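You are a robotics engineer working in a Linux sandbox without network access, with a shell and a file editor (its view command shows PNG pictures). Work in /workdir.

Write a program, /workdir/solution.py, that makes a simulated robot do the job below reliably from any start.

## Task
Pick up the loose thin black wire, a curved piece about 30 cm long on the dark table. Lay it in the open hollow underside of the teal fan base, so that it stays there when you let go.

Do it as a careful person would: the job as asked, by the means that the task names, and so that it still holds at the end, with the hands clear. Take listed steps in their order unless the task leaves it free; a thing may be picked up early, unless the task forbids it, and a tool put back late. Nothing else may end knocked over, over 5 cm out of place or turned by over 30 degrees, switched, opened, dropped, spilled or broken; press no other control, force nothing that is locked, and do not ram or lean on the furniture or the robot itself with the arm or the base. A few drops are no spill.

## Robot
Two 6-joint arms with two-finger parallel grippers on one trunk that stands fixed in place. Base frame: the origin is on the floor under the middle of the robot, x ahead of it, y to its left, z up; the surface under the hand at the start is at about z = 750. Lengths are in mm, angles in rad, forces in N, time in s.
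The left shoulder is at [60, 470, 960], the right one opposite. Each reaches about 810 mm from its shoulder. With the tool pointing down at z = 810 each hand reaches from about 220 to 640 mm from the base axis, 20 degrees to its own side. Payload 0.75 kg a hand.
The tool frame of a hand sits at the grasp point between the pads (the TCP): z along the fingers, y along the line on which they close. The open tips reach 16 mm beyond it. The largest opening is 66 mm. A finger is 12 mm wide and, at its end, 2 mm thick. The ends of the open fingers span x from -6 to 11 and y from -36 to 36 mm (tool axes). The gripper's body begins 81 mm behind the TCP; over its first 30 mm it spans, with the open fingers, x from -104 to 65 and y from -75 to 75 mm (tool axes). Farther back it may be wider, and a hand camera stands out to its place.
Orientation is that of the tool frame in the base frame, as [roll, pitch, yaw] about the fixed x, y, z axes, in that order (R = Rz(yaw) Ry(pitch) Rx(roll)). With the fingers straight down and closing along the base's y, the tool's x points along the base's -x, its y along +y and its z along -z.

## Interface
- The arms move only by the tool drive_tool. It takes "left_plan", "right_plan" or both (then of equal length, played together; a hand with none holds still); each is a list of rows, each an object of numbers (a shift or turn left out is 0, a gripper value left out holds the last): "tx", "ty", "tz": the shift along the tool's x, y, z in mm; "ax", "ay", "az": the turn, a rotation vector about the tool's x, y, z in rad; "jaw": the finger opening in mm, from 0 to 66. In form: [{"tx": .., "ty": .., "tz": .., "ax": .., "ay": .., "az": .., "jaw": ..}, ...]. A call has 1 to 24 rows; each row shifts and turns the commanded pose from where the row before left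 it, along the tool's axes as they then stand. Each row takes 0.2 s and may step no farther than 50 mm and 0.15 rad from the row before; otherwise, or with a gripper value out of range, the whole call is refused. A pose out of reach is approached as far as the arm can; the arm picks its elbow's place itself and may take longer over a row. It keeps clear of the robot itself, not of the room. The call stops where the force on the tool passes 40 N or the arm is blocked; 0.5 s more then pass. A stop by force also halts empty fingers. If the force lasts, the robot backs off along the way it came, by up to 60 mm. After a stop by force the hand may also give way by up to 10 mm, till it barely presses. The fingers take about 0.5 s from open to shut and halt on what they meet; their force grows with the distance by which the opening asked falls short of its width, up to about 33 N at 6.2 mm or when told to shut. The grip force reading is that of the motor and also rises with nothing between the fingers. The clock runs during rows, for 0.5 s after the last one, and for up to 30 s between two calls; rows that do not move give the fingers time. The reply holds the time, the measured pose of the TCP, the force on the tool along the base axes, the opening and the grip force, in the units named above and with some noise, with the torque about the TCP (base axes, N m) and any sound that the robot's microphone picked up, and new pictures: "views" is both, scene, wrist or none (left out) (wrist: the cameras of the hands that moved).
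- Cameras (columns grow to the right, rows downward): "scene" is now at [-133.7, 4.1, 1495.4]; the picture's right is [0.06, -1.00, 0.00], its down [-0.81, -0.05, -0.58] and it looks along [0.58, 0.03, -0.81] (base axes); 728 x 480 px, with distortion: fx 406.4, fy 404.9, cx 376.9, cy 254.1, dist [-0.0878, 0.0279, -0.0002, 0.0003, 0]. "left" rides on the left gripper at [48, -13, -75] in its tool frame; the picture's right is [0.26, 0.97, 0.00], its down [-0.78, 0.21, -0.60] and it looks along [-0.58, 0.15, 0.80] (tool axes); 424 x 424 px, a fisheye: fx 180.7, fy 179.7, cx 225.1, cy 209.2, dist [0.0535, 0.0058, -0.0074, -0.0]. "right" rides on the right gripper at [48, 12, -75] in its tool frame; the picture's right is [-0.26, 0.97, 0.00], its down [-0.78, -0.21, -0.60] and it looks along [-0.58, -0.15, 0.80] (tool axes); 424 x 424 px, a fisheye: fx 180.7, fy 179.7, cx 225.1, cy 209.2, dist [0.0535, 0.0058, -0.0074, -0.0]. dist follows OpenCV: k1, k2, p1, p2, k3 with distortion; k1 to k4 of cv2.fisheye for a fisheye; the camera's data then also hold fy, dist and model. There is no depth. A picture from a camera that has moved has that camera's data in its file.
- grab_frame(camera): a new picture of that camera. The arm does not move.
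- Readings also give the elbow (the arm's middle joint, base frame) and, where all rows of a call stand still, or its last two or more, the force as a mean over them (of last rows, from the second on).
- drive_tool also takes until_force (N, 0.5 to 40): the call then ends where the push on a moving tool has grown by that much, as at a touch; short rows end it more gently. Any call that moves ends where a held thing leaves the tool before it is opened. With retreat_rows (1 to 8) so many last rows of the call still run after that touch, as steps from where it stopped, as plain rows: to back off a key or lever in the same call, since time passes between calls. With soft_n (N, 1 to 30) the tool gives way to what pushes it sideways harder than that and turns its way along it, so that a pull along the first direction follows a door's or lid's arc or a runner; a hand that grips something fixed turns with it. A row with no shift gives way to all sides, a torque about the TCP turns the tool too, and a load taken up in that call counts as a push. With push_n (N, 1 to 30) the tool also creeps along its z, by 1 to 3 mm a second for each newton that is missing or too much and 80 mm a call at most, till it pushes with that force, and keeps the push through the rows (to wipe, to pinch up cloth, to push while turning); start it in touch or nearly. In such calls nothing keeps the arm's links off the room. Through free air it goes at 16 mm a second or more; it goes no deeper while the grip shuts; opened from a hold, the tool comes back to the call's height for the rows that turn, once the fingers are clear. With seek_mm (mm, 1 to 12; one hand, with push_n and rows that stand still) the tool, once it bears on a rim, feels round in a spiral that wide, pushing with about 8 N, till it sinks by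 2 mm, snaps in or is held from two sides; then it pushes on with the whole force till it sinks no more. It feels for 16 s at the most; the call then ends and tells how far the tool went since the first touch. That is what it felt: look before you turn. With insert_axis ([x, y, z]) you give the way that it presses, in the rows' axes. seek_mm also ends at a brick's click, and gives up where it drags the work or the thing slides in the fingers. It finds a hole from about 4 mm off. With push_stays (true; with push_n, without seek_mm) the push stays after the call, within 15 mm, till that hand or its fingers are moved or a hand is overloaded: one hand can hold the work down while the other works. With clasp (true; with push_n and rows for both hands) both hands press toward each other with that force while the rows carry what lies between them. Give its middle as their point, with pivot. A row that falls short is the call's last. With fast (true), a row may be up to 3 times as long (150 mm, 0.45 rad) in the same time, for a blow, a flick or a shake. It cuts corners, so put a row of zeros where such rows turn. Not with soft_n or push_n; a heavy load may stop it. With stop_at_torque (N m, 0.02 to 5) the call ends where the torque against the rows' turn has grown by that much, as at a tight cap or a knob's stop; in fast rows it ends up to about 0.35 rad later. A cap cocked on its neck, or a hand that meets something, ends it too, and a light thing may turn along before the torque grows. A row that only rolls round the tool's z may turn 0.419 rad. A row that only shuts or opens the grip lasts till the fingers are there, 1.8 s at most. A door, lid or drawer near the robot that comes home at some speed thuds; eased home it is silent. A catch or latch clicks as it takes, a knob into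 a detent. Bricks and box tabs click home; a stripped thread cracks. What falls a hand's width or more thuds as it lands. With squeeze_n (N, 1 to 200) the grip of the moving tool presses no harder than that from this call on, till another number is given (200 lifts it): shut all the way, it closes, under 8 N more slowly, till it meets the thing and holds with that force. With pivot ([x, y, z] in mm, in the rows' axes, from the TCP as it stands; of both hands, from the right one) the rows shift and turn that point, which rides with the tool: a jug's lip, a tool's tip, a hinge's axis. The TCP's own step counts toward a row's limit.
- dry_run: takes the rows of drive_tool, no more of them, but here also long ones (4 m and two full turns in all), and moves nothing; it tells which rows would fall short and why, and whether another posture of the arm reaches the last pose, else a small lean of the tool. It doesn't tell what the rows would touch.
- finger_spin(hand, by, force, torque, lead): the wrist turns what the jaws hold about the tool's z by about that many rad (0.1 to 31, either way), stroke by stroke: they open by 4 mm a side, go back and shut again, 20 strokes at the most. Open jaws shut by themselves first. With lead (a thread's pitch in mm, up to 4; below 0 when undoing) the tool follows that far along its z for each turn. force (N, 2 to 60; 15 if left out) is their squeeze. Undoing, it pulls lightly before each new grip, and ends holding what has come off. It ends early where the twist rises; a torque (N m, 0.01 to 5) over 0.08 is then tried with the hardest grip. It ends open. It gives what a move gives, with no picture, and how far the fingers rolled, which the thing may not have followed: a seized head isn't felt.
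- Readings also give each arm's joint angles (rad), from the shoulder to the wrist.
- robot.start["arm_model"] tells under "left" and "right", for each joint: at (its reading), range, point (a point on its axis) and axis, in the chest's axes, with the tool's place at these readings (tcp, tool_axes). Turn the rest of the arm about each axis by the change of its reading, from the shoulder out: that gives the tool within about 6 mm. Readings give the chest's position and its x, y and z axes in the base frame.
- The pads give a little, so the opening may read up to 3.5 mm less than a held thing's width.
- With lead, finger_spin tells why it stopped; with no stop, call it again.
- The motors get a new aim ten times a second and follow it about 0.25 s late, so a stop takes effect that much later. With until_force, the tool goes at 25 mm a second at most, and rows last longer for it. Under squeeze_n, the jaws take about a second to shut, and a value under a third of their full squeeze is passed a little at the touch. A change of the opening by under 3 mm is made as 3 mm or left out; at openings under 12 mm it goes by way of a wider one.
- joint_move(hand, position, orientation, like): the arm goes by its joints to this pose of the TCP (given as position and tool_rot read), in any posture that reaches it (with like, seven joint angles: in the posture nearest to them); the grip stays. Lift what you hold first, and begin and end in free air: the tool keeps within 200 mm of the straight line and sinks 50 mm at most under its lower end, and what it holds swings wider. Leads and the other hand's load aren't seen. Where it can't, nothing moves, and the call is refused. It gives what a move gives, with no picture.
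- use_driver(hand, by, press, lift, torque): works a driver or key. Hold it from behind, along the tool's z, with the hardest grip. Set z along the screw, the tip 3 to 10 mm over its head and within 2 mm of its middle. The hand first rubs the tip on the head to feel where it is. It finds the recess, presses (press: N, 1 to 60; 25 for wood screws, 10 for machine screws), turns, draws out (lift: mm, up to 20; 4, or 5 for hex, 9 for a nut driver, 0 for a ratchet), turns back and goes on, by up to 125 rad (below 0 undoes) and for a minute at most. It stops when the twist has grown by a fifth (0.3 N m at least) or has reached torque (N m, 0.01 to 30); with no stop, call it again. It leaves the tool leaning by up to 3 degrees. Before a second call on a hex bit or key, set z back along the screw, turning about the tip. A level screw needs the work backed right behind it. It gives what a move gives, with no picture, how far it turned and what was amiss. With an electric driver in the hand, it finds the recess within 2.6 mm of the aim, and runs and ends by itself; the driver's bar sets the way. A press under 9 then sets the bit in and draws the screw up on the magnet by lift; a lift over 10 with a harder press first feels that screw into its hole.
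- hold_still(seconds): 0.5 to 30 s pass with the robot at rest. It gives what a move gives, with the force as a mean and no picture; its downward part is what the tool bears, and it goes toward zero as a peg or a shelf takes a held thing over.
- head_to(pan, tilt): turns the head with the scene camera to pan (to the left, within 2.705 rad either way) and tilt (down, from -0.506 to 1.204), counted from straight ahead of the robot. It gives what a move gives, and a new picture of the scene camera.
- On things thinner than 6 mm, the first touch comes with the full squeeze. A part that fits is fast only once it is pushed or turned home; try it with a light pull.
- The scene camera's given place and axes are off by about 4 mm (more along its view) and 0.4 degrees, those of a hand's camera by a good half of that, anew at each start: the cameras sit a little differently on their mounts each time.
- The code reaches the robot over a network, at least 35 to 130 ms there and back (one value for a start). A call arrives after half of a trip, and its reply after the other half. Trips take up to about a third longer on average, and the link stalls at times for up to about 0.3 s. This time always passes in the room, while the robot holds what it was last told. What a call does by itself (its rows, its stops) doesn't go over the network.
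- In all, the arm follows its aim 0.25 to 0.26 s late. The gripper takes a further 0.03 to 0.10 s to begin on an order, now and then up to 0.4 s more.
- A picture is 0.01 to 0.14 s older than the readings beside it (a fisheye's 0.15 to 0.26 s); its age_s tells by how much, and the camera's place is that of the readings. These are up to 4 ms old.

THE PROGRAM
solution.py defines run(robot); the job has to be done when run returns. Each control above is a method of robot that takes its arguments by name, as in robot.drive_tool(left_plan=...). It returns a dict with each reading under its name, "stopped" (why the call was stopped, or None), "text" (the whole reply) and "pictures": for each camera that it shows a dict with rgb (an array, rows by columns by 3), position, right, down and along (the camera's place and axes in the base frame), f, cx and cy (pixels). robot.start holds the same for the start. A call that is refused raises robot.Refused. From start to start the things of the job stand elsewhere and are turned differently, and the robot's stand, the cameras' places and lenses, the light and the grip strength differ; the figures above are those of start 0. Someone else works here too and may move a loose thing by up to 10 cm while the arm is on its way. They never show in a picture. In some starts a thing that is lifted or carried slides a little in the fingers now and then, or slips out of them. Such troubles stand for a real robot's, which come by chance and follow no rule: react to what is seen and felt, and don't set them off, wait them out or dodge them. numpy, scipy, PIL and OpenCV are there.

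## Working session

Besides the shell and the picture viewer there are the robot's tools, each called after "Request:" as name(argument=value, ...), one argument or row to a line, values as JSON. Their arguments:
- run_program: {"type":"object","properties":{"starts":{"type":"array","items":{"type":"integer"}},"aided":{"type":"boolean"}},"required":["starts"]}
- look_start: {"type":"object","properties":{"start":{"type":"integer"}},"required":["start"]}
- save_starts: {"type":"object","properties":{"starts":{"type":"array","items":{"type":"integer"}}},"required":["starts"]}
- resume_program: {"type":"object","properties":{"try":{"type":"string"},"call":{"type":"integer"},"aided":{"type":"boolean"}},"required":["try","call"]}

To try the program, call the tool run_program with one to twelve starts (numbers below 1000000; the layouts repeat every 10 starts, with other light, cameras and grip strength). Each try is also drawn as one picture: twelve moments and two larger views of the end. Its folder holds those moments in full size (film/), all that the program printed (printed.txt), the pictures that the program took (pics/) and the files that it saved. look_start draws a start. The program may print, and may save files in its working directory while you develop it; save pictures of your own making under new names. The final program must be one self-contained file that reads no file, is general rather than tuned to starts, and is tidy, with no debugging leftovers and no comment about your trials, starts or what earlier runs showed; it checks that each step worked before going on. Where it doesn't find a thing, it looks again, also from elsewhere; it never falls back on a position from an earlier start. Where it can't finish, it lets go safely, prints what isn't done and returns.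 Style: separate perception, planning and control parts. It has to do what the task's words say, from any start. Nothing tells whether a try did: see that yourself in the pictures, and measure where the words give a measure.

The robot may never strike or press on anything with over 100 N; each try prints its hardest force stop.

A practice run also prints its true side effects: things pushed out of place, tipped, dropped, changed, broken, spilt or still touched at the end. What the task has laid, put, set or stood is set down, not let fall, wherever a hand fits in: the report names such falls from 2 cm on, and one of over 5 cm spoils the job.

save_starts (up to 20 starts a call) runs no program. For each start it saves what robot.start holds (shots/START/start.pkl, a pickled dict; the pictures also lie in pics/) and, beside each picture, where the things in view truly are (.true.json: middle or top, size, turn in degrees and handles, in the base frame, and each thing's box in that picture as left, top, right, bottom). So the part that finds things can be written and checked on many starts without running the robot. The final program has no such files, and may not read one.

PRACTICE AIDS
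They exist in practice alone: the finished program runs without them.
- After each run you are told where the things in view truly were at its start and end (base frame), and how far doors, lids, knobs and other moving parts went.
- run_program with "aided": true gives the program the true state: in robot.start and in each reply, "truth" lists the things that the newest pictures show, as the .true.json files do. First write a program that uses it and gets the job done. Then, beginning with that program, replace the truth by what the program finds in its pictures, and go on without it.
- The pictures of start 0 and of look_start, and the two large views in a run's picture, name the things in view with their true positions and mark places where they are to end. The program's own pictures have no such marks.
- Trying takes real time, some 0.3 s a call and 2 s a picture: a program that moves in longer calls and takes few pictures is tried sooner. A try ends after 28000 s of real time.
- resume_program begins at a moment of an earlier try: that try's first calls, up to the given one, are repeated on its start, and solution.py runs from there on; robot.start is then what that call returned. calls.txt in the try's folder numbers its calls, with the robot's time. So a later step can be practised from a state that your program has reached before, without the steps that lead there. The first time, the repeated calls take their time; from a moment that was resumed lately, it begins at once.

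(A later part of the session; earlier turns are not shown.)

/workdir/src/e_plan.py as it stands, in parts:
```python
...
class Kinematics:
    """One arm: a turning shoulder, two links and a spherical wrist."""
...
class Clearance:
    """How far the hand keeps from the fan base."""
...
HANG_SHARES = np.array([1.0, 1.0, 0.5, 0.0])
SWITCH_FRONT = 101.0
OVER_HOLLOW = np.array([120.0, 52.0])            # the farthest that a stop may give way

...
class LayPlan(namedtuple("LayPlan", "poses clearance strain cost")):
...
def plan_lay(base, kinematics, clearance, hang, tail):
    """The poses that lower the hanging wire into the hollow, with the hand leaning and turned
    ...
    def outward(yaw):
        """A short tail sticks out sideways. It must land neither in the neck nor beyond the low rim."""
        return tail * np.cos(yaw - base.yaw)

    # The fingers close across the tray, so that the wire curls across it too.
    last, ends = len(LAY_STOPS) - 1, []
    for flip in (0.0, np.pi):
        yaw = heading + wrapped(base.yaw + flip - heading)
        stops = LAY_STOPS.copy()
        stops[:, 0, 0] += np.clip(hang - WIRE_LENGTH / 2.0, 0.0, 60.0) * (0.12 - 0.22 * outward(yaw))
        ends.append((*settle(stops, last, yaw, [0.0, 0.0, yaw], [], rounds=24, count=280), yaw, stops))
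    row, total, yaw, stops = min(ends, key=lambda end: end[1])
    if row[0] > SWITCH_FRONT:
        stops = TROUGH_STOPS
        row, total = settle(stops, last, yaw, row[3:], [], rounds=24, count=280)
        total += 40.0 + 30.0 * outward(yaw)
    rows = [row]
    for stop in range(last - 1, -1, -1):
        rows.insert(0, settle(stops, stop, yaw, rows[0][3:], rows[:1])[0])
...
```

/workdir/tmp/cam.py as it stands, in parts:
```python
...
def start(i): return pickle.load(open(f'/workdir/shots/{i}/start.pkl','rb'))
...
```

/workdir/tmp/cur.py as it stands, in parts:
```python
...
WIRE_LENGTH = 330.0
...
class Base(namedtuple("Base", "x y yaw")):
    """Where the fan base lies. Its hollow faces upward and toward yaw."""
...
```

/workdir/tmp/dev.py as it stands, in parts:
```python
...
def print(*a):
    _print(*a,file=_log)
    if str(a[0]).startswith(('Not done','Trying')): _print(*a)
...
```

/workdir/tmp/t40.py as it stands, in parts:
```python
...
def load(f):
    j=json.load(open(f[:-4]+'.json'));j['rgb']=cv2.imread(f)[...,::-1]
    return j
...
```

Request:
run_program(
  starts=[17,37,57,106],
  aided=true,
)

```text
start 17: the program ran to its end; ended at 26 s after 54 calls; force stops 0; side effects: none; picture: runs/038_start17/film.png
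truly, at the start (base frame, mm): black wire middle [250.0, 183.0, 751.0]; fan base middle [428.0, 46.0, 785.0], turned 83.0 degrees; speed switch middle [442.0, 132.0, 789.0], turned 83.0 degrees
truly, at the end (base frame, mm): black wire middle [250.0, 183.0, 751.0]; fan base middle [428.0, 46.0, 785.0], turned 83.0 degrees; off key middle [413.0, 122.0, 770.0], slid to -0.0 (shut 0.0, open 6.0); speed switch middle [442.0, 132.0, 789.0], turned 83.0 degrees; yellow screwdriver middle [574.0, -468.0, 758.0], turned -51.0 degrees; capacitor middle [619.0, -492.0, 761.0], turned -14.0 degrees
truly, parts that move: off key slides from 0 (shut) to 6 (open) mm: -0 at the start, -0 to -0 on the way, -0 at the end
shoulder [ 60. 470. 960.] len 353 [[274, 81], [234, 76], [197, 96], [184, 134], [200, 173], [224, 207], [242, 245], [262, 281], [288, 314]]
left hand would fall short: row 17, 18 (row 17: the arm would meet the robot's body; short by 7.0 mm and 0.0 rad; no clear posture reaches the last pose from here; it does with the tool turned by [0.122, 0.227, 0.0] rad about the base axes)
260/245/0.0/-2.0X 260/245/0.0/1.1X 266/248/0.0/-2.1X 254/243/0.0/-2.0X 266/248/0.0/1.1X 248/241/0.2/-1.9X 272/251/0.0/-2.1X 248/241/0.0/-1.9X 254/243/0.0/1.2X 242/239/0.2/-2.0X 272/251/0.0/1.0X 254/243/0.2/-2.0X 248/241/0.2/1.2X 278/254/0.0/-2.1+ 242/239/0.0/-2.0X 248/241/0.0/1.2X 236/236/0.2/-2.0X 230/234/0.4/-2.0X 278/254/0.0/1.0+ 242/239/0.2/1.2X 236/236/0.4/-2.0X 254/243/0.2/1.2X 260/245/0.2/-2.0X 284/258/0.0/-2.1+ 242/239/0.0/1.2X 236/236/0.0/-2.0X 236/236/0.2/1.2X 230/234/0.4/1.1X 284/258/0.0/1.0+ 224/231/0.4/-2.0X 230/234/0.2/-2.0X 260/245/0.2/1.1X 242/239/0.4/-2.0X 236/236/0.4/1.2X 266/248/0.2/-2.1+ 290/261/0.0/-2.1+ 236/236/0.0/1.2X 290/261/0.0/1.0+ 266/248/0.2/1.1+ 224/231/0.4/1.1X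 248/241/0.4/-1.9X 230/234/0.2/1.1X 218/228/0.4/-2.1X 242/239/0.4/1.2X 230/234/0.0/-2.0X

start 37: the program ran to its end; ended at 25 s after 54 calls; force stops 0; side effects: none; picture: runs/038_start37/film.png
truly, at the start (base frame, mm): black wire middle [250.0, 183.0, 751.0]; fan base middle [428.0, 46.0, 785.0], turned 83.0 degrees; speed switch middle [442.0, 132.0, 789.0], turned 83.0 degrees; pliers middle [321.0, 592.0, 758.0], turned 0.0 degrees; insulating tape middle [490.0, 560.0, 759.0], turned -90.0 degrees
truly, at the end (base frame, mm): black wire middle [250.0, 183.0, 751.0]; fan base middle [428.0, 46.0, 785.0], turned 83.0 degrees; off key middle [413.0, 122.0, 770.0], slid to -0.0 (shut 0.0, open 6.0); speed switch middle [442.0, 132.0, 789.0], turned 83.0 degrees; yellow screwdriver middle [574.0, -468.0, 758.0], turned -51.0 degrees; capacitor middle [619.0, -492.0, 761.0], turned -14.0 degrees
truly, parts that move: off key slides from 0 (shut) to 6 (open) mm: -0 at the start, -0 to -0 on the way, -0 at the end
shoulder [ 60. 470. 960.] len 336 [[278, 85], [238, 78], [202, 98], [192, 137], [208, 176], [231, 211], [248, 249], [269, 286], [294, 319]]
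left hand would fall short: row 17, 18 (row 17: the arm would meet the robot's body; short by 5.0 mm and 0.0 rad; no clear posture reaches the last pose from here; it does with the tool turned by [0.087, 0.244, 0.0] rad about the base axes)
243/244/0.0/-2.0+ 249/247/0.0/-2.0+ 243/244/0.0/1.2+ 237/242/0.0/-1.9X 249/247/0.0/1.2+ 255/249/0.0/-2.0+ 231/240/0.2/-2.0+ 231/240/0.0/-2.0X 237/242/0.0/1.2X 255/249/0.0/1.1+ 237/242/0.2/-1.9+ 261/252/0.0/-2.1+ 231/240/0.2/1.2+ 225/238/0.2/-2.0+ 231/240/0.0/1.2X 261/252/0.0/1.1+ 213/233/0.4/-2.1+ 237/242/0.2/1.2+ 219/235/0.4/-2.0+ 243/244/0.2/-2.0+ 267/255/0.0/-2.1+ 225/238/0.0/-2.0X 219/235/0.2/-2.0X 225/238/0.2/1.2+ 267/255/0.0/1.0+ 213/233/0.4/1.1+ 219/235/0.4/1.1+ 243/244/0.2/1.2+ 225/238/0.4/-2.0+ 249/247/0.2/-2.0+ 273/258/0.0/-2.1+ 225/238/0.0/1.2X 207/230/0.4/-2.1X 219/235/0.2/1.1X 219/235/0.0/-2.0X 213/233/0.2/-2.1X 273/258/0.0/1.0+ 249/247/0.2/1.2+ 225/238/0.4/1.2+ 231/240/0.4/-2.0+ 255/249/0.2/-2.0+ 207/230/0.4/1.0X 279/261/0.0/-2.1+ 219/235/0.0/1.1X 213/233/0.2/1.1X

start 57: the program ran to its end; ended at 28 s after 54 calls; force stops 0; side effects: none; picture: runs/038_start57/film.png
truly, at the start (base frame, mm): black wire middle [250.0, 183.0, 751.0]; fan base middle [428.0, 46.0, 785.0], turned 83.0 degrees; speed switch middle [442.0, 132.0, 789.0], turned 83.0 degrees; front cover middle [628.0, -144.0, 765.0], turned -74.0 degrees; swing knob middle [616.0, -235.0, 758.0], turned -95.0 degrees
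truly, at the end (base frame, mm): black wire middle [250.0, 183.0, 751.0]; fan base middle [428.0, 46.0, 785.0], turned 83.0 degrees; off key middle [413.0, 122.0, 770.0], slid to -0.0 (shut 0.0, open 6.0); speed switch middle [442.0, 132.0, 789.0], turned 83.0 degrees; yellow screwdriver middle [574.0, -468.0, 758.0], turned -51.0 degrees; capacitor middle [619.0, -492.0, 761.0], turned -14.0 degrees; pliers middle [321.0, 592.0, 758.0], turned 0.0 degrees
truly, parts that move: off key slides from 0 (shut) to 6 (open) mm: -0 at the start, -0 to -0 on the way, -0 at the end
shoulder [ 60. 470. 960.] len 327 [[282, 88], [243, 80], [207, 101], [198, 140], [214, 179], [236, 214], [253, 253], [274, 289]]
left hand would fall short: row 17, 18 (row 17: the arm would meet the robot's body; short by 3.0 mm and 0.0 rad; no clear posture reaches the last pose from here; it does with the tool turned by [0.087, 0.244, 0.0] rad about the base axes)
234/245/0.0/-1.9X 228/243/0.0/-2.0X 240/247/0.0/-1.9X 234/245/0.0/1.2X 228/243/0.0/1.2X 240/247/0.0/1.2X 222/240/0.2/-2.0X 246/249/0.0/-2.0X 222/240/0.0/-2.0X 216/238/0.2/-2.0X 246/249/0.0/1.2X 222/240/0.2/1.1X 228/243/0.2/-2.0X 252/251/0.0/-2.0X 222/240/0.0/1.1X 216/238/0.2/1.1X 204/232/0.4/-2.1X 216/238/0.0/-2.0X 252/251/0.0/1.1X 234/245/0.2/-1.9X 228/243/0.2/1.2X 210/235/0.4/-2.1X 210/235/0.2/-2.1X 258/254/0.0/-2.0+ 204/232/0.4/1.0X 198/229/0.4/-2.1X 216/238/0.0/1.1X 258/254/0.0/1.1+ 210/235/0.4/1.1+ 240/247/0.2/-1.9+ 234/245/0.2/1.2+ 210/235/0.2/1.1X 216/238/0.4/-2.0+ 264/257/0.0/-2.1+ 204/232/0.2/-2.1X 198/229/0.4/1.0X 264/257/0.0/1.1+ 210/235/0.0/-2.1X 216/238/0.4/1.1+ 240/247/0.2/1.2+ 222/240/0.4/-2.0+ 246/249/0.2/-2.0+ 270/260/0.0/-2.1+ 246/249/-0.2/-2.0X 204/232/0.2/1.0X

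start 106: the program ran to its end; ended at 21 s after 53 calls; force stops 0; side effects: none; picture: runs/038_start106/film.png
truly, at the start (base frame, mm): black wire middle [250.0, 183.0, 751.0]; fan base middle [476.0, 138.0, 785.0], turned -7.0 degrees; yellow screwdriver middle [574.0, -468.0, 758.0], turned -51.0 degrees; capacitor middle [619.0, -492.0, 761.0], turned -14.0 degrees; capacitor lead middle [678.0, -486.0, 755.0]; capacitor lead middle [679.0, -504.0, 755.0]; white motor lead middle [700.0, -384.0, 762.0]; yellow motor lead middle [698.0, -383.0, 758.0]; swing knob middle [616.0, -235.0, 758.0], turned -95.0 degrees; pliers middle [321.0, 592.0, 758.0], turned 0.0 degrees; guard nut middle [703.0, -575.0, 757.0], turned -90.0 degrees; insulating tape middle [490.0, 560.0, 759.0], turned -90.0 degrees; crank wheel middle [729.0, -312.0, 785.0], turned to 0.0 degrees (shut 0.0, open 360.0); motor shaft middle [770.0, -464.0, 789.0], turned to -0.1 degrees (shut 0.0, open 360.0)
truly, at the end (base frame, mm): black wire middle [250.0, 183.0, 751.0]; fan base middle [476.0, 138.0, 785.0], turned -7.0 degrees; high key middle [545.0, 98.0, 770.0], slid to -0.0 (shut 0.0, open 6.0); yellow screwdriver middle [574.0, -468.0, 758.0], turned -51.0 degrees; capacitor middle [619.0, -492.0, 761.0], turned -14.0 degrees; white motor lead middle [700.0, -384.0, 762.0]; yellow motor lead middle [698.0, -383.0, 758.0]; swing knob middle [616.0, -235.0, 758.0], turned -95.0 degrees; guard nut middle [703.0, -575.0, 757.0], turned -90.0 degrees; crank wheel middle [729.0, -312.0, 785.0], turned to 0.0 degrees (shut 0.0, open 360.0); motor shaft middle [770.0, -464.0, 789.0], turned to -0.1 degrees (shut 0.0, open 360.0)
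truly, parts that move: crank wheel turns from 0 (shut) to 360 (open) degrees: 0 at the start, 0 to 0 on the way, 0 at the end; motor shaft turns from 0 (shut) to 360 (open) degrees: -0.1 at the start, -0.1 to -0.1 on the way, -0.1 at the end; high key slides from 0 (shut) to 6 (open) mm: -0 at the start, -0 to -0 on the way, -0 at the end
shoulder [ 60. 470. 960.] len 331 [[296, 97], [256, 93], [222, 116], [218, 156], [238, 193], [262, 227], [281, 265], [304, 300]]
left hand would fall short: row 18 (row 18: the arm would meet the robot's body; short by 5.0 mm and 0.0 rad; no clear posture reaches the last pose from here; it does with the tool turned by [0.157, 0.209, 0.0] rad about the base axes)
183/246/0.0/-2.2X 189/250/0.0/-2.3X 177/242/0.0/-2.2X 171/239/0.2/-2.2X 195/254/0.0/-2.2+ 177/242/0.2/-2.2+ 201/258/0.0/-2.2+ 171/239/0.0/-2.2X 165/236/0.2/1.0X 207/261/0.0/-2.1+ 183/246/0.2/-2.2+ 183/246/0.0/0.9X 213/264/0.0/-2.1+ 189/250/0.2/-2.3+ 189/250/0.0/0.9+ 165/236/0.4/1.0+ 177/242/0.0/0.9X 171/239/0.4/-2.2+ 219/266/0.0/-2.0+ 195/254/-0.2/-2.2X 195/254/0.2/-2.2+ 165/236/0.0/1.0X 195/254/0.0/0.9+ 171/232/0.4/1.0+ 171/239/0.2/1.0X 177/242/0.4/-2.2+ 225/269/0.0/-2.0+ 201/258/0.2/-2.2+ 201/258/-0.2/-2.2X 165/236/0.2/-2.2X 201/258/0.0/1.0+ 189/250/-0.2/-2.3X 177/242/0.2/0.9+ 232/272/0.0/-2.0+ 207/261/-0.2/-2.1X 207/261/0.2/-2.1+ 183/246/0.4/-2.2+ 171/232/0.2/1.0X 171/239/0.0/1.0X 183/246/0.2/0.9+ 207/261/0.0/1.0+ 213/264/0.2/-2.1+ 213/264/-0.2/-2.1X 238/274/0.0/-2.0+ 165/236/0.4/-2.2+
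```

```bash
cd /workdir; export OMP_NUM_THREADS=1 OPENBLAS_NUM_THREADS=1; cat > tmp/t41.py <<'EOF'
import sys,re,numpy as np
B={0:(562,151,-7),1:(535,103,172),2:(474,188,-176),3:(547,140,-176),4:(544,145,-11),5:(481,188,166),6:(476,138,-7),7:(428,46,83),8:(473,180,-89),9:(516,193,3)}
for d in sys.argv[1:]:
    s=int(d.split('start')[-1]);bx,by,yw=B[s%10];yw=np.radians(yw);c,sn=np.cos(yw),np.sin(yw)
    L=open(d+'/log.txt').read().split('\n')
    k=[i for i,l in enumerate(L) if l.startswith('OFFSET')][0]
    print(d)
    for l in L[k-7:]:
        m=re.match(r'\s+t=(\S+) l n=(\d+) (\[.*?\]) F=.* w=(\S+)',l)
        if m and m.group(2)!='1':
            p=eval(m.group(3));dx,dy=p[0]-bx,p[1]-by
            print('   ',m.group(1),[round(dx*c+dy*sn),round(-dx*sn+dy*c),round(p[2]-750)],'lean',round(p[3]*c+p[4]*sn,2),round(-p[3]*sn+p[4]*c,2),'yaw',round((p[5]-yw+np.pi)%(2*np.pi)-np.pi,2),m.group(4))
            if float(m.group(4))>10: break
        elif l.startswith('TRUE'): print('      ',l[l.index('local'):l.index('base')])
        elif l.startswith('OFFSET'): print('      ',l)
EOF
python3 tmp/t41.py runs/037_start37 runs/037_start67 runs/037_start127 runs/037_start17
```

```text
runs/037_start37
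    57.7 [107, 53, 427] lean 0.36 0.37 yaw -2.53 1.2
    59.8 [80, 11, 427] lean 0.46 0.46 yaw 3.13 1.2
       local [75, 8, 332] [[24, 14, 387], [85, -5, 279], [83, 44, 200], [17, 17, 378]] 429.0 
       OFFSET (array([-2.3, -7.1, -3.7]), array([ 0.9, -2.6, -0. ]))
    64.4 [88, 6, 344] lean 0.34 0.22 yaw -3.14 1.2
       local [87, 5, 245] [[40, 7, 297], [99, -7, 211], [93, 44, 115], [32, 10, 285]] 341.0 
       OFFSET (array([ -5.1, -10.2,  -5.9]), array([ 1.9, -3.3,  0.2]))
    68.9 [92, 6, 298] lean 0.33 0.14 yaw -3.14 1.2
    71.1 [92, 5, 256] lean 0.3 0.09 yaw -3.14 1.2
    73.2 [91, 5, 211] lean 0.28 0.04 yaw -3.14 1.2
    75.5 [89, 6, 166] lean 0.28 0.01 yaw 3.13 1.2
    77.7 [91, 8, 121] lean 0.29 -0.03 yaw -3.14 1.2
    79.8 [89, 5, 76] lean 0.3 -0.04 yaw -3.14 1.2
       local [99, -24, 44] [[117, -79, 40], [120, -79, 49], [109, 47, 6], [38, -9, 63]] 85.0 
    81.4 [90, 5, 75] lean 0.3 -0.05 yaw -3.14 16.2
runs/037_start67
    64.3 [138, 80, 428] lean 0.25 0.29 yaw -1.49 1.4
    68.3 [92, -3, 431] lean 0.42 0.52 yaw 0.0 1.4
       local [78, -8, 332] [[21, -6, 404], [91, -6, 426], [81, 30, 195], [21, -6, 404]] 435.0 
       OFFSET (array([  7.5,   6.2, -10.1]), array([ 1.2, -3.3, -0.3]))
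    73.0 [89, 2, 344] lean 0.28 0.23 yaw 0.02 1.4
       local [79, 1, 242] [[31, -1, 314], [91, 0, 334], [80, 40, 107], [23, 1, 306]] 344.0 
       OFFSET (array([  7.7,   6.6, -10.6]), array([ 1.5, -3.3, -0.5]))
    77.5 [87, 2, 306] lean 0.26 0.17 yaw 0.01 1.4
    79.6 [85, 4, 260] lean 0.23 0.12 yaw 0.01 1.4
    81.8 [85, 5, 214] lean 0.2 0.04 yaw 0.0 1.4
    83.9 [84, 4, 172] lean 0.2 0.02 yaw 0.0 1.4
    86.1 [82, 3, 126] lean 0.17 -0.02 yaw 0.0 1.4
    88.2 [81, 6, 79] lean 0.17 -0.07 yaw 0.0 1.4
       local [67, -17, 56] [[63, -74, 62], [81, -54, 48], [61, 38, 53], [11, 15, 60]] 75.0 
    89.8 [82, 6, 77] lean 0.17 -0.07 yaw 0.0 16.4
runs/037_start127
    61.6 [135, 82, 432] lean 0.25 0.31 yaw -1.49 1.3
    65.6 [88, -3, 436] lean 0.44 0.54 yaw -0.02 1.3
       local [75, -2, 340] [[12, 13, 439], [83, -15, 281], [78, 36, 200], [12, 13, 439]] 442.0 
       OFFSET (array([ 2.8,  2.6, -9.4]), array([ 1.5, -3.1,  0.1]))
    70.2 [89, -1, 348] lean 0.29 0.24 yaw 0.01 1.3
       local [78, -4, 250] [[13, 5, 339], [89, -15, 189], [79, 34, 111], [13, 5, 339]] 350.0 
       OFFSET (array([ 4. ,  1.6, -8.5]), array([ 2.1, -3.1,  0. ]))
    74.9 [88, 0, 309] lean 0.29 0.2 yaw 0.0 1.3
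    77.2 [87, 1, 261] lean 0.26 0.13 yaw 0.0 1.3
    79.4 [88, 1, 217] lean 0.22 0.08 yaw 0.0 1.3
    81.6 [86, 0, 170] lean 0.22 0.05 yaw 0.0 1.3
    83.8 [85, 0, 124] lean 0.21 -0.0 yaw 0.0 1.3
    86.0 [83, 2, 76] lean 0.2 -0.05 yaw 0.0 1.3
       local [87, -20, 46] [[97, -70, 35], [120, -65, 21], [112, 22, 22], [7, 6, 69]] 73.0 
    87.6 [83, 1, 75] lean 0.2 -0.05 yaw 0.0 16.5
runs/037_start17
    69.0 [113, 51, 434] lean 0.36 0.39 yaw -2.47 1.7
    71.2 [83, 0, 433] lean 0.47 0.5 yaw 3.13 1.7
       local [78, -6, 336] [[88, -18, 281], [94, 32, 203], [18, 5, 392], [18, 5, 392]] 435.0 
       OFFSET (array([ 1.8, -4.1, -7.3]), array([ 0.6, -3.7,  0.2]))
    76.0 [89, 0, 347] lean 0.33 0.21 yaw -3.14 1.7
       local [88, -2, 247] [[99, -15, 196], [99, 35, 115], [31, 6, 296], [31, 6, 296]] 346.0 
       OFFSET (array([ 5.1, -7.9, -8.5]), array([ 1.7, -3.5, -0.4]))
    80.7 [92, 4, 304] lean 0.31 0.16 yaw -3.14 1.7
    82.9 [92, 6, 266] lean 0.31 0.13 yaw -3.13 1.7
    85.3 [92, 5, 217] lean 0.28 0.05 yaw -3.13 1.7
    87.5 [91, 5, 171] lean 0.27 0.01 yaw -3.14 1.7
    89.7 [91, 6, 123] lean 0.28 -0.03 yaw -3.14 1.7
    92.0 [91, 6, 77] lean 0.27 -0.06 yaw 3.13 1.7
       local [102, -21, 37] [[124, -73, 25], [140, -67, 33], [123, 43, 2], [36, 3, 66]] 73.0 
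    93.7 [91, 6, 76] lean 0.27 -0.06 yaw -3.14 15.7
```

```bash
cd /workdir; export OMP_NUM_THREADS=1 OPENBLAS_NUM_THREADS=1; cat > tmp/t42.py <<'EOF'
import sys,re,glob,numpy as np
D=[];slow=[]
for f in sorted(glob.glob('runs/02[5-9]_*/log.txt')+glob.glob('runs/03*/log.txt')):
    L=open(f).read().split('\n');g=None;t0=0
    for l in L:
        if l.startswith('GRIP'): g=np.array(l[l.index('[')+1:l.index(']')].split(),float);first=True
        m=re.match(r'\s+t=(\S+) l n=(\d+) (\[.*?\]) F=.* w=(\S+)',l)
        if m:
            t=float(m.group(1));p=np.array(eval(m.group(3)))
            if g is not None and m.group(2)=='8' and p[2]<765 and first:
                first=False;D.append((p-g)[:2])
            if 'short' in l: slow.append((f.split('/')[1],t,round(t-t0,1),p.round(1).tolist()[:3],l[-120:]))
            t0=t
D=np.array(D);print(len(D),D.mean(0),D.std(0),np.percentile(D[:,0],[2,10,50,90]))
print(len(slow))
for s in slow[:25]: print(s)
EOF
python3 tmp/t42.py; for f in $(ls runs/034_start106/pics/*_left.json); do echo $(basename $f) $(head -c 40 $f); done | head -30
```

```text
56 [-0.1075      1.03017857] [7.52862448 4.85080129] [-9.336 -7.72  -2.605 11.33 ]
39
('027_start44', 30.0, 1.8, [247.5, 260.8, 749.9], 'ach, approached as far as the arm can: row 6 (row 6: the arm would meet the robot\'s body; short by 3.0 mm and 0.0 rad)"]')
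('027_start54', 30.1, 1.9, [233.1, 234.1, 749.8], 'ach, approached as far as the arm can: row 7 (row 7: the arm would meet the robot\'s body; short by 3.0 mm and 0.0 rad)"]')
('027_start94', 38.4, 1.9, [230.8, 240.4, 749.9], 'ach, approached as far as the arm can: row 6 (row 6: the arm would meet the robot\'s body; short by 3.0 mm and 0.0 rad)"]')
('028_start94', 117.3, 1.7, [224.3, 223.5, 751.2], 'ach, approached as far as the arm can: row 6 (row 6: the arm would meet the robot\'s body; short by 3.0 mm and 0.0 rad)"]')
('030_start100', 146.6, 2.8, [271.7, -30.5, 1011.5], "nd out of reach, approached as far as the arm can: row 11 (row 11: the arm is stretched; short by 3.0 mm and 0.07 rad)']")
('030_start100', 147.6, 1.0, [274.9, -31.3, 1010.2], "and out of reach, approached as far as the arm can: row 2 (row 2: the arm is stretched; short by 3.0 mm and 0.052 rad)']")
('030_start100', 148.6, 1.0, [277.7, -31.8, 1004.1], "and out of reach, approached as far as the arm can: row 2 (row 2: the arm is stretched; short by 3.0 mm and 0.052 rad)']")
('030_start100', 152.2, 2.1, [283.9, -33.2, 999.2], "hand out of reach, approached as far as the arm can: row 5 (row 5: the arm is stretched; short by 23.0 mm and 0.0 rad)']")
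('030_start100', 222.6, 1.2, [292.4, -45.0, 1020.0], "and out of reach, approached as far as the arm can: row 3 (row 3: the arm is stretched; short by 3.0 mm and 0.122 rad)']")
('030_start100', 224.4, 1.8, [285.1, -48.2, 1007.1], "and out of reach, approached as far as the arm can: row 6 (row 6: the arm is stretched; short by 3.0 mm and 0.122 rad)']")
('030_start100', 228.0, 2.1, [284.2, -49.0, 1007.3], "hand out of reach, approached as far as the arm can: row 5 (row 5: the arm is stretched; short by 17.0 mm and 0.0 rad)']")
('030_start100', 236.8, 1.4, [274.9, -27.9, 1009.1], "hand out of reach, approached as far as the arm can: row 4 (row 4: the arm is stretched; short by 5.0 mm and 0.07 rad)']")
('030_start100', 237.8, 1.0, [268.5, -32.0, 1018.3], "and out of reach, approached as far as the arm can: row 2 (row 2: the arm is stretched; short by 4.0 mm and 0.052 rad)']")
('030_start100', 238.8, 1.0, [265.3, -33.6, 1015.4], "and out of reach, approached as far as the arm can: row 2 (row 2: the arm is stretched; short by 7.0 mm and 0.087 rad)']")
('030_start100', 242.7, 2.2, [257.0, -40.1, 1005.2], "hand out of reach, approached as far as the arm can: row 5 (row 5: the arm is stretched; short by 18.0 mm and 0.0 rad)']")
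('030_start100', 288.2, 3.4, [308.1, -23.0, 997.8], "nd out of reach, approached as far as the arm can: row 14 (row 14: the arm is stretched; short by 2.0 mm and 0.07 rad)']")
('030_start100', 289.4, 1.2, [309.9, -18.3, 1006.6], "and out of reach, approached as far as the arm can: row 3 (row 3: the arm is stretched; short by 4.0 mm and 0.122 rad)']")
('030_start100', 293.7, 0.8, [310.7, -10.7, 1018.7], "and out of reach, approached as far as the arm can: row 1 (row 1: the arm is stretched; short by 4.0 mm and 0.052 rad)']")
('030_start100', 294.9, 1.2, [297.0, -19.1, 1013.2], "hand out of reach, approached as far as the arm can: row 3 (row 3: the arm is stretched; short by 4.0 mm and 0.07 rad)']")
('030_start100', 295.9, 1.0, [291.8, -23.7, 1012.4], "and out of reach, approached as far as the arm can: row 2 (row 2: the arm is stretched; short by 3.0 mm and 0.052 rad)']")
('030_start100', 299.7, 2.2, [281.2, -27.1, 1008.4], "hand out of reach, approached as far as the arm can: row 5 (row 5: the arm is stretched; short by 16.0 mm and 0.0 rad)']")
('030_start100', 347.0, 1.6, [342.4, -36.0, 1014.9], "and out of reach, approached as far as the arm can: row 5 (row 5: the arm is stretched; short by 3.0 mm and 0.052 rad)']")
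('030_start100', 348.2, 1.2, [342.9, -37.3, 1014.5], "and out of reach, approached as far as the arm can: row 3 (row 3: the arm is stretched; short by 3.0 mm and 0.122 rad)']")
('030_start100', 349.2, 1.0, [343.6, -38.2, 1003.6], "hand out of reach, approached as far as the arm can: row 2 (row 2: the arm is stretched; short by 3.0 mm and 0.07 rad)']")
('030_start100', 352.8, 2.1, [344.0, -38.3, 1010.8], "hand out of reach, approached as far as the arm can: row 5 (row 5: the arm is stretched; short by 17.0 mm and 0.0 rad)']")
000_left.json {"position": [299.7, 336.5, 1178.3], "ri
009_left.json {"position": [279.5, 172.4, 987.5], "rig
014_left.json {"position": [224.9, 159.6, 993.4], "rig
019_left.json {"position": [269.5, 139.1, 987.7], "rig
029_left.json {"position": [272.5, 256.6, 902.9], "rig
031_left.json {"position": [267.1, 260.9, 862.2], "rig
036_left.json {"position": [264.5, 261.1, 910.6], "rig
038_left.json {"position": [264.3, 259.9, 951.8], "rig
040_left.json {"position": [263.7, 260.8, 991.7], "rig
044_left.json {"position": [264.4, 262.3, 901.9], "rig
046_left.json {"position": [265.9, 260.5, 862.1], "rig
074_left.json {"position": [264.9, 260.1, 901.7], "rig
077_left.json {"position": [265.1, 260.3, 903.0], "rig
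079_left.json {"position": [265.4, 258.7, 903.7], "rig
082_left.json {"position": [266.0, 257.2, 862.7], "rig
102_left.json {"position": [264.6, 260.2, 901.8], "rig
105_left.json {"position": [264.9, 259.6, 903.9], "rig
107_left.json {"position": [265.1, 258.6, 903.8], "rig
110_left.json {"position": [262.7, 260.3, 861.2], "rig
126_left.json {"position": [261.0, 262.1, 911.4], "rig
128_left.json {"position": [261.5, 260.7, 951.5], "rig
131_left.json {"position": [261.5, 261.0, 992.1], "rig
```

```bash
cd /workdir; python3 - <<'EOF'
p='src/e_plan.py';s=open(p).read()
old='''        stops[:, 0, 0] += np.clip(hang - WIRE_LENGTH / 2.0, 0.0, 60.0) * (0.12 - 0.22 * outward(yaw))
'''
new='''        ahead = np.clip(hang - WIRE_LENGTH / 2.0, 0.0, 60.0) * (0.12 - 0.22 * outward(yaw))
        stops[:, 0, 0] += ahead * (LONG_HANG_SHIFTS if hang > LONG_HANG else 1.0)
'''
assert old in s
s=s.replace(old,new)
old='''SWITCH_FRONT = 101.0
'''
new='''# A wire held near one end lands long before its tail does. The hand first holds back, so that
# the long end still comes down behind the switch.
LONG_HANG = 240.0
LONG_HANG_SHIFTS = np.array([0.0, -0.4, -0.4, 1.0])
SWITCH_FRONT = 101.0
'''
s=s.replace(old,new)
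open(p,'w').write(s)
EOF
sh tmp/build.sh; export OMP_NUM_THREADS=1 OPENBLAS_NUM_THREADS=1; cat > tmp/t43.py <<'EOF'
import sys,pickle,numpy as np,importlib.util
import os;os.chdir('/workdir');os.system('cat src/[a-g]_*.py > tmp/cur.py')
spec=importlib.util.spec_from_file_location('s','/workdir/tmp/cur.py');S=importlib.util.module_from_spec(spec);spec.loader.exec_module(S)
B={0:(562,151,-7),1:(535,103,172),2:(474,188,-176),3:(547,140,-176),4:(544,145,-11),5:(481,188,166),6:(476,138,-7),7:(428,46,83),8:(473,180,-89),9:(516,193,3)}
import glob
st=pickle.load(open(sorted(glob.glob('shots/*/start.pkl'))[0],'rb'))
K=S.Kinematics(st,'left');C=S.Clearance()
for l in map(int,sys.argv[1:]):
    x,y,yw=B[l];b=S.Base(x,y,np.radians(yw));c,s=np.cos(b.yaw),np.sin(b.yaw)
    for tail in (1,-1):
        p=S.plan_lay(b,K,C,280.,tail)
        print(l,tail,f'gap {p.clearance:.0f} strain {p.strain:.0f} cost {p.cost:.0f} out {tail*np.cos(p.poses[-1,5]-b.yaw):.1f}',[(round((q[0]-x)*c+(q[1]-y)*s),round(-(q[0]-x)*s+(q[1]-y)*c),round(q[2]-750),round(q[3]*c+q[4]*s,2).item()) for q in p.poses])
EOF
python3 tmp/t43.py 7 1 2 5 6 8 9 0
```

```text
7 1 gap 32 strain 0 cost 10 out -1.0 [(67, 1, 429, 0.48), (62, 0, 335, 0.33), (60, 0, 206, 0.25), (87, 1, 69, 0.24)]
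7 -1 gap 32 strain 0 cost 10 out -1.0 [(69, 1, 430, 0.45), (62, 0, 335, 0.3), (60, 0, 206, 0.2), (84, -1, 69, 0.15)]
1 1 gap 32 strain 0 cost 13 out -1.0 [(70, 0, 430, 0.67), (62, 0, 335, 0.47), (60, 0, 206, 0.28), (94, 0, 68, 0.17)]
1 -1 gap 32 strain 0 cost 12 out -1.0 [(69, 0, 430, 0.68), (62, 0, 335, 0.47), (60, 0, 206, 0.29), (89, 1, 69, 0.21)]
2 1 gap 32 strain 0 cost 5 out -1.0 [(67, 0, 430, 0.41), (62, 0, 335, 0.26), (60, 0, 206, 0.19), (87, 0, 69, 0.23)]
2 -1 gap 32 strain 0 cost 5 out -1.0 [(67, 0, 430, 0.39), (62, 0, 335, 0.23), (60, 0, 206, 0.13), (84, 1, 69, 0.15)]
5 1 gap 32 strain 0 cost 5 out -1.0 [(67, 0, 430, 0.45), (62, 0, 335, 0.26), (60, 0, 206, 0.16), (87, 0, 69, 0.23)]
5 -1 gap 32 strain 0 cost 5 out -1.0 [(68, 0, 430, 0.44), (62, 0, 335, 0.27), (60, 0, 206, 0.17), (89, 0, 69, 0.21)]
6 1 gap 30 strain 0 cost 45 out 1.0 [(58, 0, 430, -0.71), (72, 0, 335, -0.5), (73, 2, 208, -0.16), (82, 0, 73, -0.08)]
6 -1 gap 25 strain 0 cost 38 out -1.0 [(57, 0, 429, -0.74), (62, 0, 335, -0.51), (63, 1, 207, -0.24), (97, 1, 71, -0.23)]
8 1 gap 32 strain 0 cost 17 out 1.0 [(59, 0, 430, -0.39), (72, 0, 335, -0.19), (74, 0, 205, 0.05), (63, -4, 72, 0.13)]
8 -1 gap 32 strain 0 cost 14 out -1.0 [(59, -1, 429, -0.51), (62, 0, 335, -0.32), (60, 0, 206, -0.18), (97, -1, 69, -0.09)]
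9 1 gap 30 strain 0 cost 42 out 1.0 [(57, 0, 429, -0.68), (72, 0, 335, -0.47), (76, 2, 208, -0.19), (83, 4, 73, -0.08)]
9 -1 gap 28 strain 0 cost 37 out -1.0 [(58, 0, 429, -0.68), (62, 0, 335, -0.42), (65, 0, 206, -0.13), (97, 0, 71, -0.23)]
0 1 gap 18 strain 0 cost 235 out 1.0 [(57, 0, 430, -1.02), (99, 0, 335, -0.95), (112, 2, 207, -0.57), (101, -1, 90, -0.51)]
0 -1 gap 18 strain 0 cost 172 out -1.0 [(57, 1, 430, -1.03), (99, 0, 335, -0.96), (112, 1, 205, -0.59), (101, 2, 90, -0.51)]
```

```bash
cd /workdir; sed -i 's/np.array(\[0.0, -0.4, -0.4, 1.0\])/np.array([0.0, -0.4, -0.4, 0.4])/' src/e_plan.py; sh tmp/build.sh; export OMP_NUM_THREADS=1 OPENBLAS_NUM_THREADS=1; python3 tmp/t43.py 7 1 6 8
```

```text
7 1 gap 32 strain 0 cost 11 out 1.0 [(68, 1, 429, 0.46), (72, 0, 335, 0.29), (70, 0, 206, 0.19), (64, 0, 71, 0.14)]
7 -1 gap 32 strain 0 cost 12 out -1.0 [(67, 1, 429, 0.45), (62, 0, 335, 0.29), (60, 0, 206, 0.14), (75, 1, 71, 0.0)]
1 1 gap 32 strain 0 cost 13 out 1.0 [(70, -1, 430, 0.67), (72, 0, 335, 0.44), (70, 0, 206, 0.26), (63, 2, 70, 0.15)]
1 -1 gap 32 strain 0 cost 14 out -1.0 [(70, 0, 429, 0.66), (62, 0, 335, 0.44), (60, 0, 206, 0.2), (76, 0, 71, 0.02)]
6 1 gap 28 strain 0 cost 44 out 1.0 [(58, 0, 430, -0.77), (72, 0, 335, -0.57), (74, -2, 205, -0.32), (85, 3, 74, -0.1)]
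6 -1 gap 25 strain 0 cost 43 out -1.0 [(58, 0, 429, -0.73), (62, 0, 335, -0.49), (62, 1, 207, -0.21), (95, 0, 72, -0.23)]
8 1 gap 31 strain 0 cost 16 out 1.0 [(60, 0, 430, -0.47), (72, 0, 335, -0.31), (71, 0, 206, -0.09), (70, -2, 72, 0.05)]
8 -1 gap 31 strain 0 cost 16 out -1.0 [(59, 0, 429, -0.46), (62, 0, 335, -0.27), (61, 0, 206, -0.06), (75, -2, 71, 0.01)]
```

Request:
run_program(
  starts=[7,17,27,37,57,67,77,87,97,107,117,127],
  aided=true,
)

```text
start 7: the program ran to its end; ended at 124 s after 89 calls; force stops 0; side effects: none; picture: runs/039_start7/film.png
truly, at the start (base frame, mm): black wire middle [250.0, 183.0, 751.0]; fan base middle [428.0, 46.0, 785.0], turned 83.0 degrees; speed switch middle [442.0, 132.0, 789.0], turned 83.0 degrees; front cover middle [628.0, -144.0, 765.0], turned -74.0 degrees; swing knob middle [616.0, -235.0, 758.0], turned -95.0 degrees
truly, at the end (base frame, mm): black wire middle [451.0, 100.0, 797.0]; fan base middle [428.0, 46.0, 785.0], turned 83.0 degrees; pliers middle [321.0, 592.0, 758.0], turned 0.0 degrees; insulating tape middle [490.0, 560.0, 759.0], turned -90.0 degrees; yellow screwdriver middle [574.0, -468.0, 758.0], turned -51.0 degrees; capacitor middle [619.0, -492.0, 761.0], turned -14.0 degrees; paint brush middle [560.0, 655.0, 757.0], turned 7.0 degrees
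truly, parts that move: low key slides from 0 (shut) to 6 (open) mm: -0 at the start, -0 to -0 on the way, -0 at the end; medium key slides from 0 (shut) to 6 (open) mm: -0 at the start, -0 to -0 on the way, -0 at the end; off key slides from 0 (shut) to 6 (open) mm: -0 at the start, -0 to -0 on the way, -0 at the end; high key slides from 0 (shut) to 6 (open) mm: -0 at the start, -0 to -0 on the way, -0 at the end

start 17: the program ran to its end; ended at 110 s after 76 calls; force stops 0; side effects: none; picture: runs/039_start17/film.png
truly, at the start (base frame, mm): black wire middle [250.0, 183.0, 751.0]; fan base middle [428.0, 46.0, 785.0], turned 83.0 degrees; speed switch middle [442.0, 132.0, 789.0], turned 83.0 degrees
truly, at the end (base frame, mm): black wire middle [448.0, 104.0, 798.0]; fan base middle [428.0, 46.0, 785.0], turned 83.0 degrees; pliers middle [321.0, 592.0, 758.0], turned 0.0 degrees; insulating tape middle [490.0, 560.0, 759.0], turned -90.0 degrees; yellow screwdriver middle [574.0, -468.0, 758.0], turned -51.0 degrees; capacitor middle [619.0, -492.0, 761.0], turned -14.0 degrees; paint brush middle [560.0, 655.0, 757.0], turned 7.0 degrees
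truly, parts that move: low key slides from 0 (shut) to 6 (open) mm: -0 at the start, -0 to -0 on the way, -0 at the end; medium key slides from 0 (shut) to 6 (open) mm: -0 at the start, -0 to -0 on the way, -0 at the end; off key slides from 0 (shut) to 6 (open) mm: -0 at the start, -0 to -0 on the way, -0 at the end; high key slides from 0 (shut) to 6 (open) mm: -0 at the start, -0 to -0 on the way, -0 at the end

start 27: the program ran to its end; ended at 97 s after 83 calls; force stops 0; side effects: none; picture: runs/039_start27/film.png
truly, at the start (base frame, mm): black wire middle [250.0, 183.0, 751.0]; fan base middle [428.0, 46.0, 785.0], turned 83.0 degrees; speed switch middle [442.0, 132.0, 789.0], turned 83.0 degrees
truly, at the end (base frame, mm): black wire middle [422.0, 122.0, 790.0]; fan base middle [428.0, 46.0, 785.0], turned 83.0 degrees; pliers middle [321.0, 592.0, 758.0], turned 0.0 degrees; insulating tape middle [490.0, 560.0, 759.0], turned -90.0 degrees; yellow screwdriver middle [574.0, -468.0, 758.0], turned -51.0 degrees; capacitor middle [619.0, -492.0, 761.0], turned -14.0 degrees; paint brush middle [560.0, 655.0, 757.0], turned 7.0 degrees
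truly, parts that move: off key slides from 0 (shut) to 6 (open) mm: -0 at the start, -0 to -0 on the way, -0 at the end; medium key slides from 0 (shut) to 6 (open) mm: -0 at the start, -0 to -0 on the way, -0 at the end; high key slides from 0 (shut) to 6 (open) mm: -0 at the start, -0 to -0 on the way, -0 at the end

start 37: the program ran to its end; ended at 107 s after 71 calls; force stops 0; side effects: none; picture: runs/039_start37/film.png
truly, at the start (base frame, mm): black wire middle [250.0, 183.0, 751.0]; fan base middle [428.0, 46.0, 785.0], turned 83.0 degrees; speed switch middle [442.0, 132.0, 789.0], turned 83.0 degrees; pliers middle [321.0, 592.0, 758.0], turned 0.0 degrees; insulating tape middle [490.0, 560.0, 759.0], turned -90.0 degrees
truly, at the end (base frame, mm): black wire middle [445.0, 105.0, 797.0]; fan base middle [428.0, 46.0, 785.0], turned 83.0 degrees; pliers middle [321.0, 592.0, 758.0], turned 0.0 degrees; insulating tape middle [490.0, 560.0, 759.0], turned -90.0 degrees; yellow screwdriver middle [574.0, -468.0, 758.0], turned -51.0 degrees; capacitor middle [619.0, -492.0, 761.0], turned -14.0 degrees; paint brush middle [560.0, 655.0, 757.0], turned 7.0 degrees; capacitor lead middle [678.0, -486.0, 755.0]
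truly, parts that move: low key slides from 0 (shut) to 6 (open) mm: -0 at the start, -0 to -0 on the way, -0 at the end; medium key slides from 0 (shut) to 6 (open) mm: -0 at the start, -0 to -0 on the way, -0 at the end; off key slides from 0 (shut) to 6 (open) mm: -0 at the start, -0 to -0 on the way, -0 at the end; high key slides from 0 (shut) to 6 (open) mm: -0 at the start, -0 to -0 on the way, -0 at the end

start 57: the program ran to its end; ended at 102 s after 73 calls; force stops 0; side effects: none; picture: runs/039_start57/film.png
truly, at the start (base frame, mm): black wire middle [250.0, 183.0, 751.0]; fan base middle [428.0, 46.0, 785.0], turned 83.0 degrees; speed switch middle [442.0, 132.0, 789.0], turned 83.0 degrees; front cover middle [628.0, -144.0, 765.0], turned -74.0 degrees; swing knob middle [616.0, -235.0, 758.0], turned -95.0 degrees
truly, at the end (base frame, mm): black wire middle [443.0, 133.0, 781.0]; fan base middle [428.0, 46.0, 785.0], turned 83.0 degrees; pliers middle [321.0, 592.0, 758.0], turned 0.0 degrees; insulating tape middle [490.0, 560.0, 759.0], turned -90.0 degrees; yellow screwdriver middle [574.0, -468.0, 758.0], turned -51.0 degrees; capacitor middle [619.0, -492.0, 761.0], turned -14.0 degrees; paint brush middle [560.0, 655.0, 757.0], turned 7.0 degrees
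truly, parts that move: off key slides from 0 (shut) to 6 (open) mm: -0 at the start, -0 to -0 on the way, -0 at the end; high key slides from 0 (shut) to 6 (open) mm: -0 at the start, -0 to -0 on the way, -0 at the end

start 67: the program ran to its end; ended at 105 s after 74 calls; force stops 0; side effects: none; picture: runs/039_start67/film.png
truly, at the start (base frame, mm): black wire middle [250.0, 183.0, 751.0]; fan base middle [428.0, 46.0, 785.0], turned 83.0 degrees; speed switch middle [442.0, 132.0, 789.0], turned 83.0 degrees
truly, at the end (base frame, mm): black wire middle [447.0, 116.0, 785.0]; fan base middle [428.0, 46.0, 785.0], turned 83.0 degrees; pliers middle [321.0, 592.0, 758.0], turned 0.0 degrees; insulating tape middle [490.0, 560.0, 759.0], turned -90.0 degrees; yellow screwdriver middle [574.0, -468.0, 758.0], turned -51.0 degrees; capacitor middle [619.0, -492.0, 761.0], turned -14.0 degrees; paint brush middle [560.0, 655.0, 757.0], turned 7.0 degrees
truly, parts that move: low key slides from 0 (shut) to 6 (open) mm: -0 at the start, -0 to -0 on the way, -0 at the end; medium key slides from 0 (shut) to 6 (open) mm: -0 at the start, -0 to -0 on the way, -0 at the end; off key slides from 0 (shut) to 6 (open) mm: -0 at the start, -0 to -0 on the way, -0 at the end; high key slides from 0 (shut) to 6 (open) mm: -0 at the start, -0 to -0 on the way, -0 at the end

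start 77: the program ran to its end; ended at 102 s after 66 calls; force stops 0; side effects: none; picture: runs/039_start77/film.png
truly, at the start (base frame, mm): black wire middle [250.0, 183.0, 751.0]; fan base middle [428.0, 46.0, 785.0], turned 83.0 degrees; speed switch middle [442.0, 132.0, 789.0], turned 83.0 degrees; front cover middle [628.0, -144.0, 765.0], turned -74.0 degrees; swing knob middle [616.0, -235.0, 758.0], turned -95.0 degrees
truly, at the end (base frame, mm): black wire middle [450.0, 111.0, 799.0]; fan base middle [428.0, 46.0, 785.0], turned 83.0 degrees; pliers middle [321.0, 592.0, 758.0], turned 0.0 degrees; insulating tape middle [490.0, 560.0, 759.0], turned -90.0 degrees; yellow screwdriver middle [574.0, -468.0, 758.0], turned -51.0 degrees; capacitor middle [619.0, -492.0, 761.0], turned -14.0 degrees; paint brush middle [560.0, 655.0, 757.0], turned 7.0 degrees
truly, parts that move: low key slides from 0 (shut) to 6 (open) mm: -0 at the start, -0 to -0 on the way, -0 at the end; medium key slides from 0 (shut) to 6 (open) mm: -0 at the start, -0 to -0 on the way, -0 at the end; off key slides from 0 (shut) to 6 (open) mm: -0 at the start, -0 to -0 on the way, -0 at the end; high key slides from 0 (shut) to 6 (open) mm: -0 at the start, -0 to -0 on the way, -0 at the end

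start 87: the program ran to its end; ended at 131 s after 81 calls; force stops 0; side effects: none; picture: runs/039_start87/film.png
truly, at the start (base frame, mm): black wire middle [250.0, 183.0, 751.0]; fan base middle [428.0, 46.0, 785.0], turned 83.0 degrees; speed switch middle [442.0, 132.0, 789.0], turned 83.0 degrees; insulating tape middle [490.0, 560.0, 759.0], turned -90.0 degrees; pliers middle [321.0, 592.0, 758.0], turned 0.0 degrees
truly, at the end (base frame, mm): black wire middle [447.0, 114.0, 787.0]; fan base middle [428.0, 46.0, 785.0], turned 83.0 degrees; pliers middle [321.0, 592.0, 758.0], turned 0.0 degrees; insulating tape middle [490.0, 560.0, 759.0], turned -90.0 degrees; yellow screwdriver middle [574.0, -468.0, 758.0], turned -51.0 degrees; capacitor middle [619.0, -492.0, 761.0], turned -14.0 degrees; paint brush middle [560.0, 655.0, 757.0], turned 7.0 degrees
truly, parts that move: off key slides from 0 (shut) to 6 (open) mm: -0 at the start, -0 to -0 on the way, -0 at the end; low key slides from 0 (shut) to 6 (open) mm: -0 at the start, -0 to -0 on the way, -0 at the end; medium key slides from 0 (shut) to 6 (open) mm: -0 at the start, -0 to -0 on the way, -0 at the end; high key slides from 0 (shut) to 6 (open) mm: -0 at the start, -0 to -0 on the way, -0 at the end

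start 97: the program ran to its end; ended at 107 s after 81 calls; force stops 0; side effects: none; picture: runs/039_start97/film.png
truly, at the start (base frame, mm): black wire middle [250.0, 183.0, 751.0]; fan base middle [428.0, 46.0, 785.0], turned 83.0 degrees; speed switch middle [442.0, 132.0, 789.0], turned 83.0 degrees
truly, at the end (base frame, mm): black wire middle [440.0, 134.0, 781.0]; fan base middle [428.0, 46.0, 785.0], turned 83.0 degrees; pliers middle [321.0, 592.0, 758.0], turned 0.0 degrees; insulating tape middle [490.0, 560.0, 759.0], turned -90.0 degrees; yellow screwdriver middle [574.0, -468.0, 758.0], turned -51.0 degrees; capacitor middle [619.0, -492.0, 761.0], turned -14.0 degrees; paint brush middle [560.0, 655.0, 757.0], turned 7.0 degrees
truly, parts that move: off key slides from 0 (shut) to 6 (open) mm: -0 at the start, -0 to -0 on the way, -0 at the end; medium key slides from 0 (shut) to 6 (open) mm: -0 at the start, -0 to -0 on the way, -0 at the end; high key slides from 0 (shut) to 6 (open) mm: -0 at the start, -0 to -0 on the way, -0 at the end

start 107: the program ran to its end; ended at 110 s after 87 calls; force stops 0; side effects: none; picture: runs/039_start107/film.png
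truly, at the start (base frame, mm): black wire middle [250.0, 183.0, 751.0]; fan base middle [428.0, 46.0, 785.0], turned 83.0 degrees; speed switch middle [442.0, 132.0, 789.0], turned 83.0 degrees
truly, at the end (base frame, mm): black wire middle [460.0, 109.0, 810.0]; fan base middle [428.0, 46.0, 785.0], turned 83.0 degrees; pliers middle [321.0, 592.0, 758.0], turned 0.0 degrees; insulating tape middle [490.0, 560.0, 759.0], turned -90.0 degrees; yellow screwdriver middle [574.0, -468.0, 758.0], turned -51.0 degrees; capacitor middle [619.0, -492.0, 761.0], turned -14.0 degrees; paint brush middle [560.0, 655.0, 757.0], turned 7.0 degrees
truly, parts that move: low key slides from 0 (shut) to 6 (open) mm: -0 at the start, -0 to -0 on the way, -0 at the end; medium key slides from 0 (shut) to 6 (open) mm: -0 at the start, -0 to -0 on the way, -0 at the end; off key slides from 0 (shut) to 6 (open) mm: -0 at the start, -0 to -0 on the way, -0 at the end; high key slides from 0 (shut) to 6 (open) mm: -0 at the start, -0 to -0 on the way, -0 at the end

start 117: the program ran to its end; ended at 102 s after 69 calls; force stops 0; side effects: none; picture: runs/039_start117/film.png
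truly, at the start (base frame, mm): black wire middle [250.0, 183.0, 751.0]; fan base middle [428.0, 46.0, 785.0], turned 83.0 degrees; speed switch middle [442.0, 132.0, 789.0], turned 83.0 degrees; insulating tape middle [490.0, 560.0, 759.0], turned -90.0 degrees; pliers middle [321.0, 592.0, 758.0], turned 0.0 degrees
truly, at the end (base frame, mm): black wire middle [448.0, 105.0, 796.0]; fan base middle [428.0, 46.0, 785.0], turned 83.0 degrees; pliers middle [321.0, 592.0, 758.0], turned 0.0 degrees; insulating tape middle [490.0, 560.0, 759.0], turned -90.0 degrees; yellow screwdriver middle [574.0, -468.0, 758.0], turned -51.0 degrees; capacitor middle [619.0, -492.0, 761.0], turned -14.0 degrees; paint brush middle [560.0, 655.0, 757.0], turned 7.0 degrees
truly, parts that move: low key slides from 0 (shut) to 6 (open) mm: -0 at the start, -0 to -0 on the way, -0 at the end; medium key slides from 0 (shut) to 6 (open) mm: -0 at the start, -0 to -0 on the way, -0 at the end; off key slides from 0 (shut) to 6 (open) mm: -0 at the start, -0 to -0 on the way, -0 at the end; high key slides from 0 (shut) to 6 (open) mm: -0 at the start, -0 to -0 on the way, -0 at the end

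start 127: the program ran to its end; ended at 113 s after 82 calls; force stops 0; side effects: none; picture: runs/039_start127/film.png
truly, at the start (base frame, mm): black wire middle [250.0, 183.0, 751.0]; fan base middle [428.0, 46.0, 785.0], turned 83.0 degrees; speed switch middle [442.0, 132.0, 789.0], turned 83.0 degrees
truly, at the end (base frame, mm): black wire middle [450.0, 107.0, 793.0]; fan base middle [428.0, 46.0, 785.0], turned 83.0 degrees; pliers middle [321.0, 592.0, 758.0], turned 0.0 degrees; insulating tape middle [490.0, 560.0, 759.0], turned -90.0 degrees; yellow screwdriver middle [574.0, -468.0, 758.0], turned -51.0 degrees; capacitor middle [619.0, -492.0, 761.0], turned -14.0 degrees; paint brush middle [560.0, 655.0, 757.0], turned 7.0 degrees
truly, parts that move: low key slides from 0 (shut) to 6 (open) mm: -0 at the start, -0 to -0 on the way, -0 at the end; medium key slides from 0 (shut) to 6 (open) mm: -0 at the start, -0 to -0 on the way, -0 at the end; off key slides from 0 (shut) to 6 (open) mm: -0 at the start, -0 to -0 on the way, -0 at the end; high key slides from 0 (shut) to 6 (open) mm: -0 at the start, -0 to -0 on the way, -0 at the end
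```

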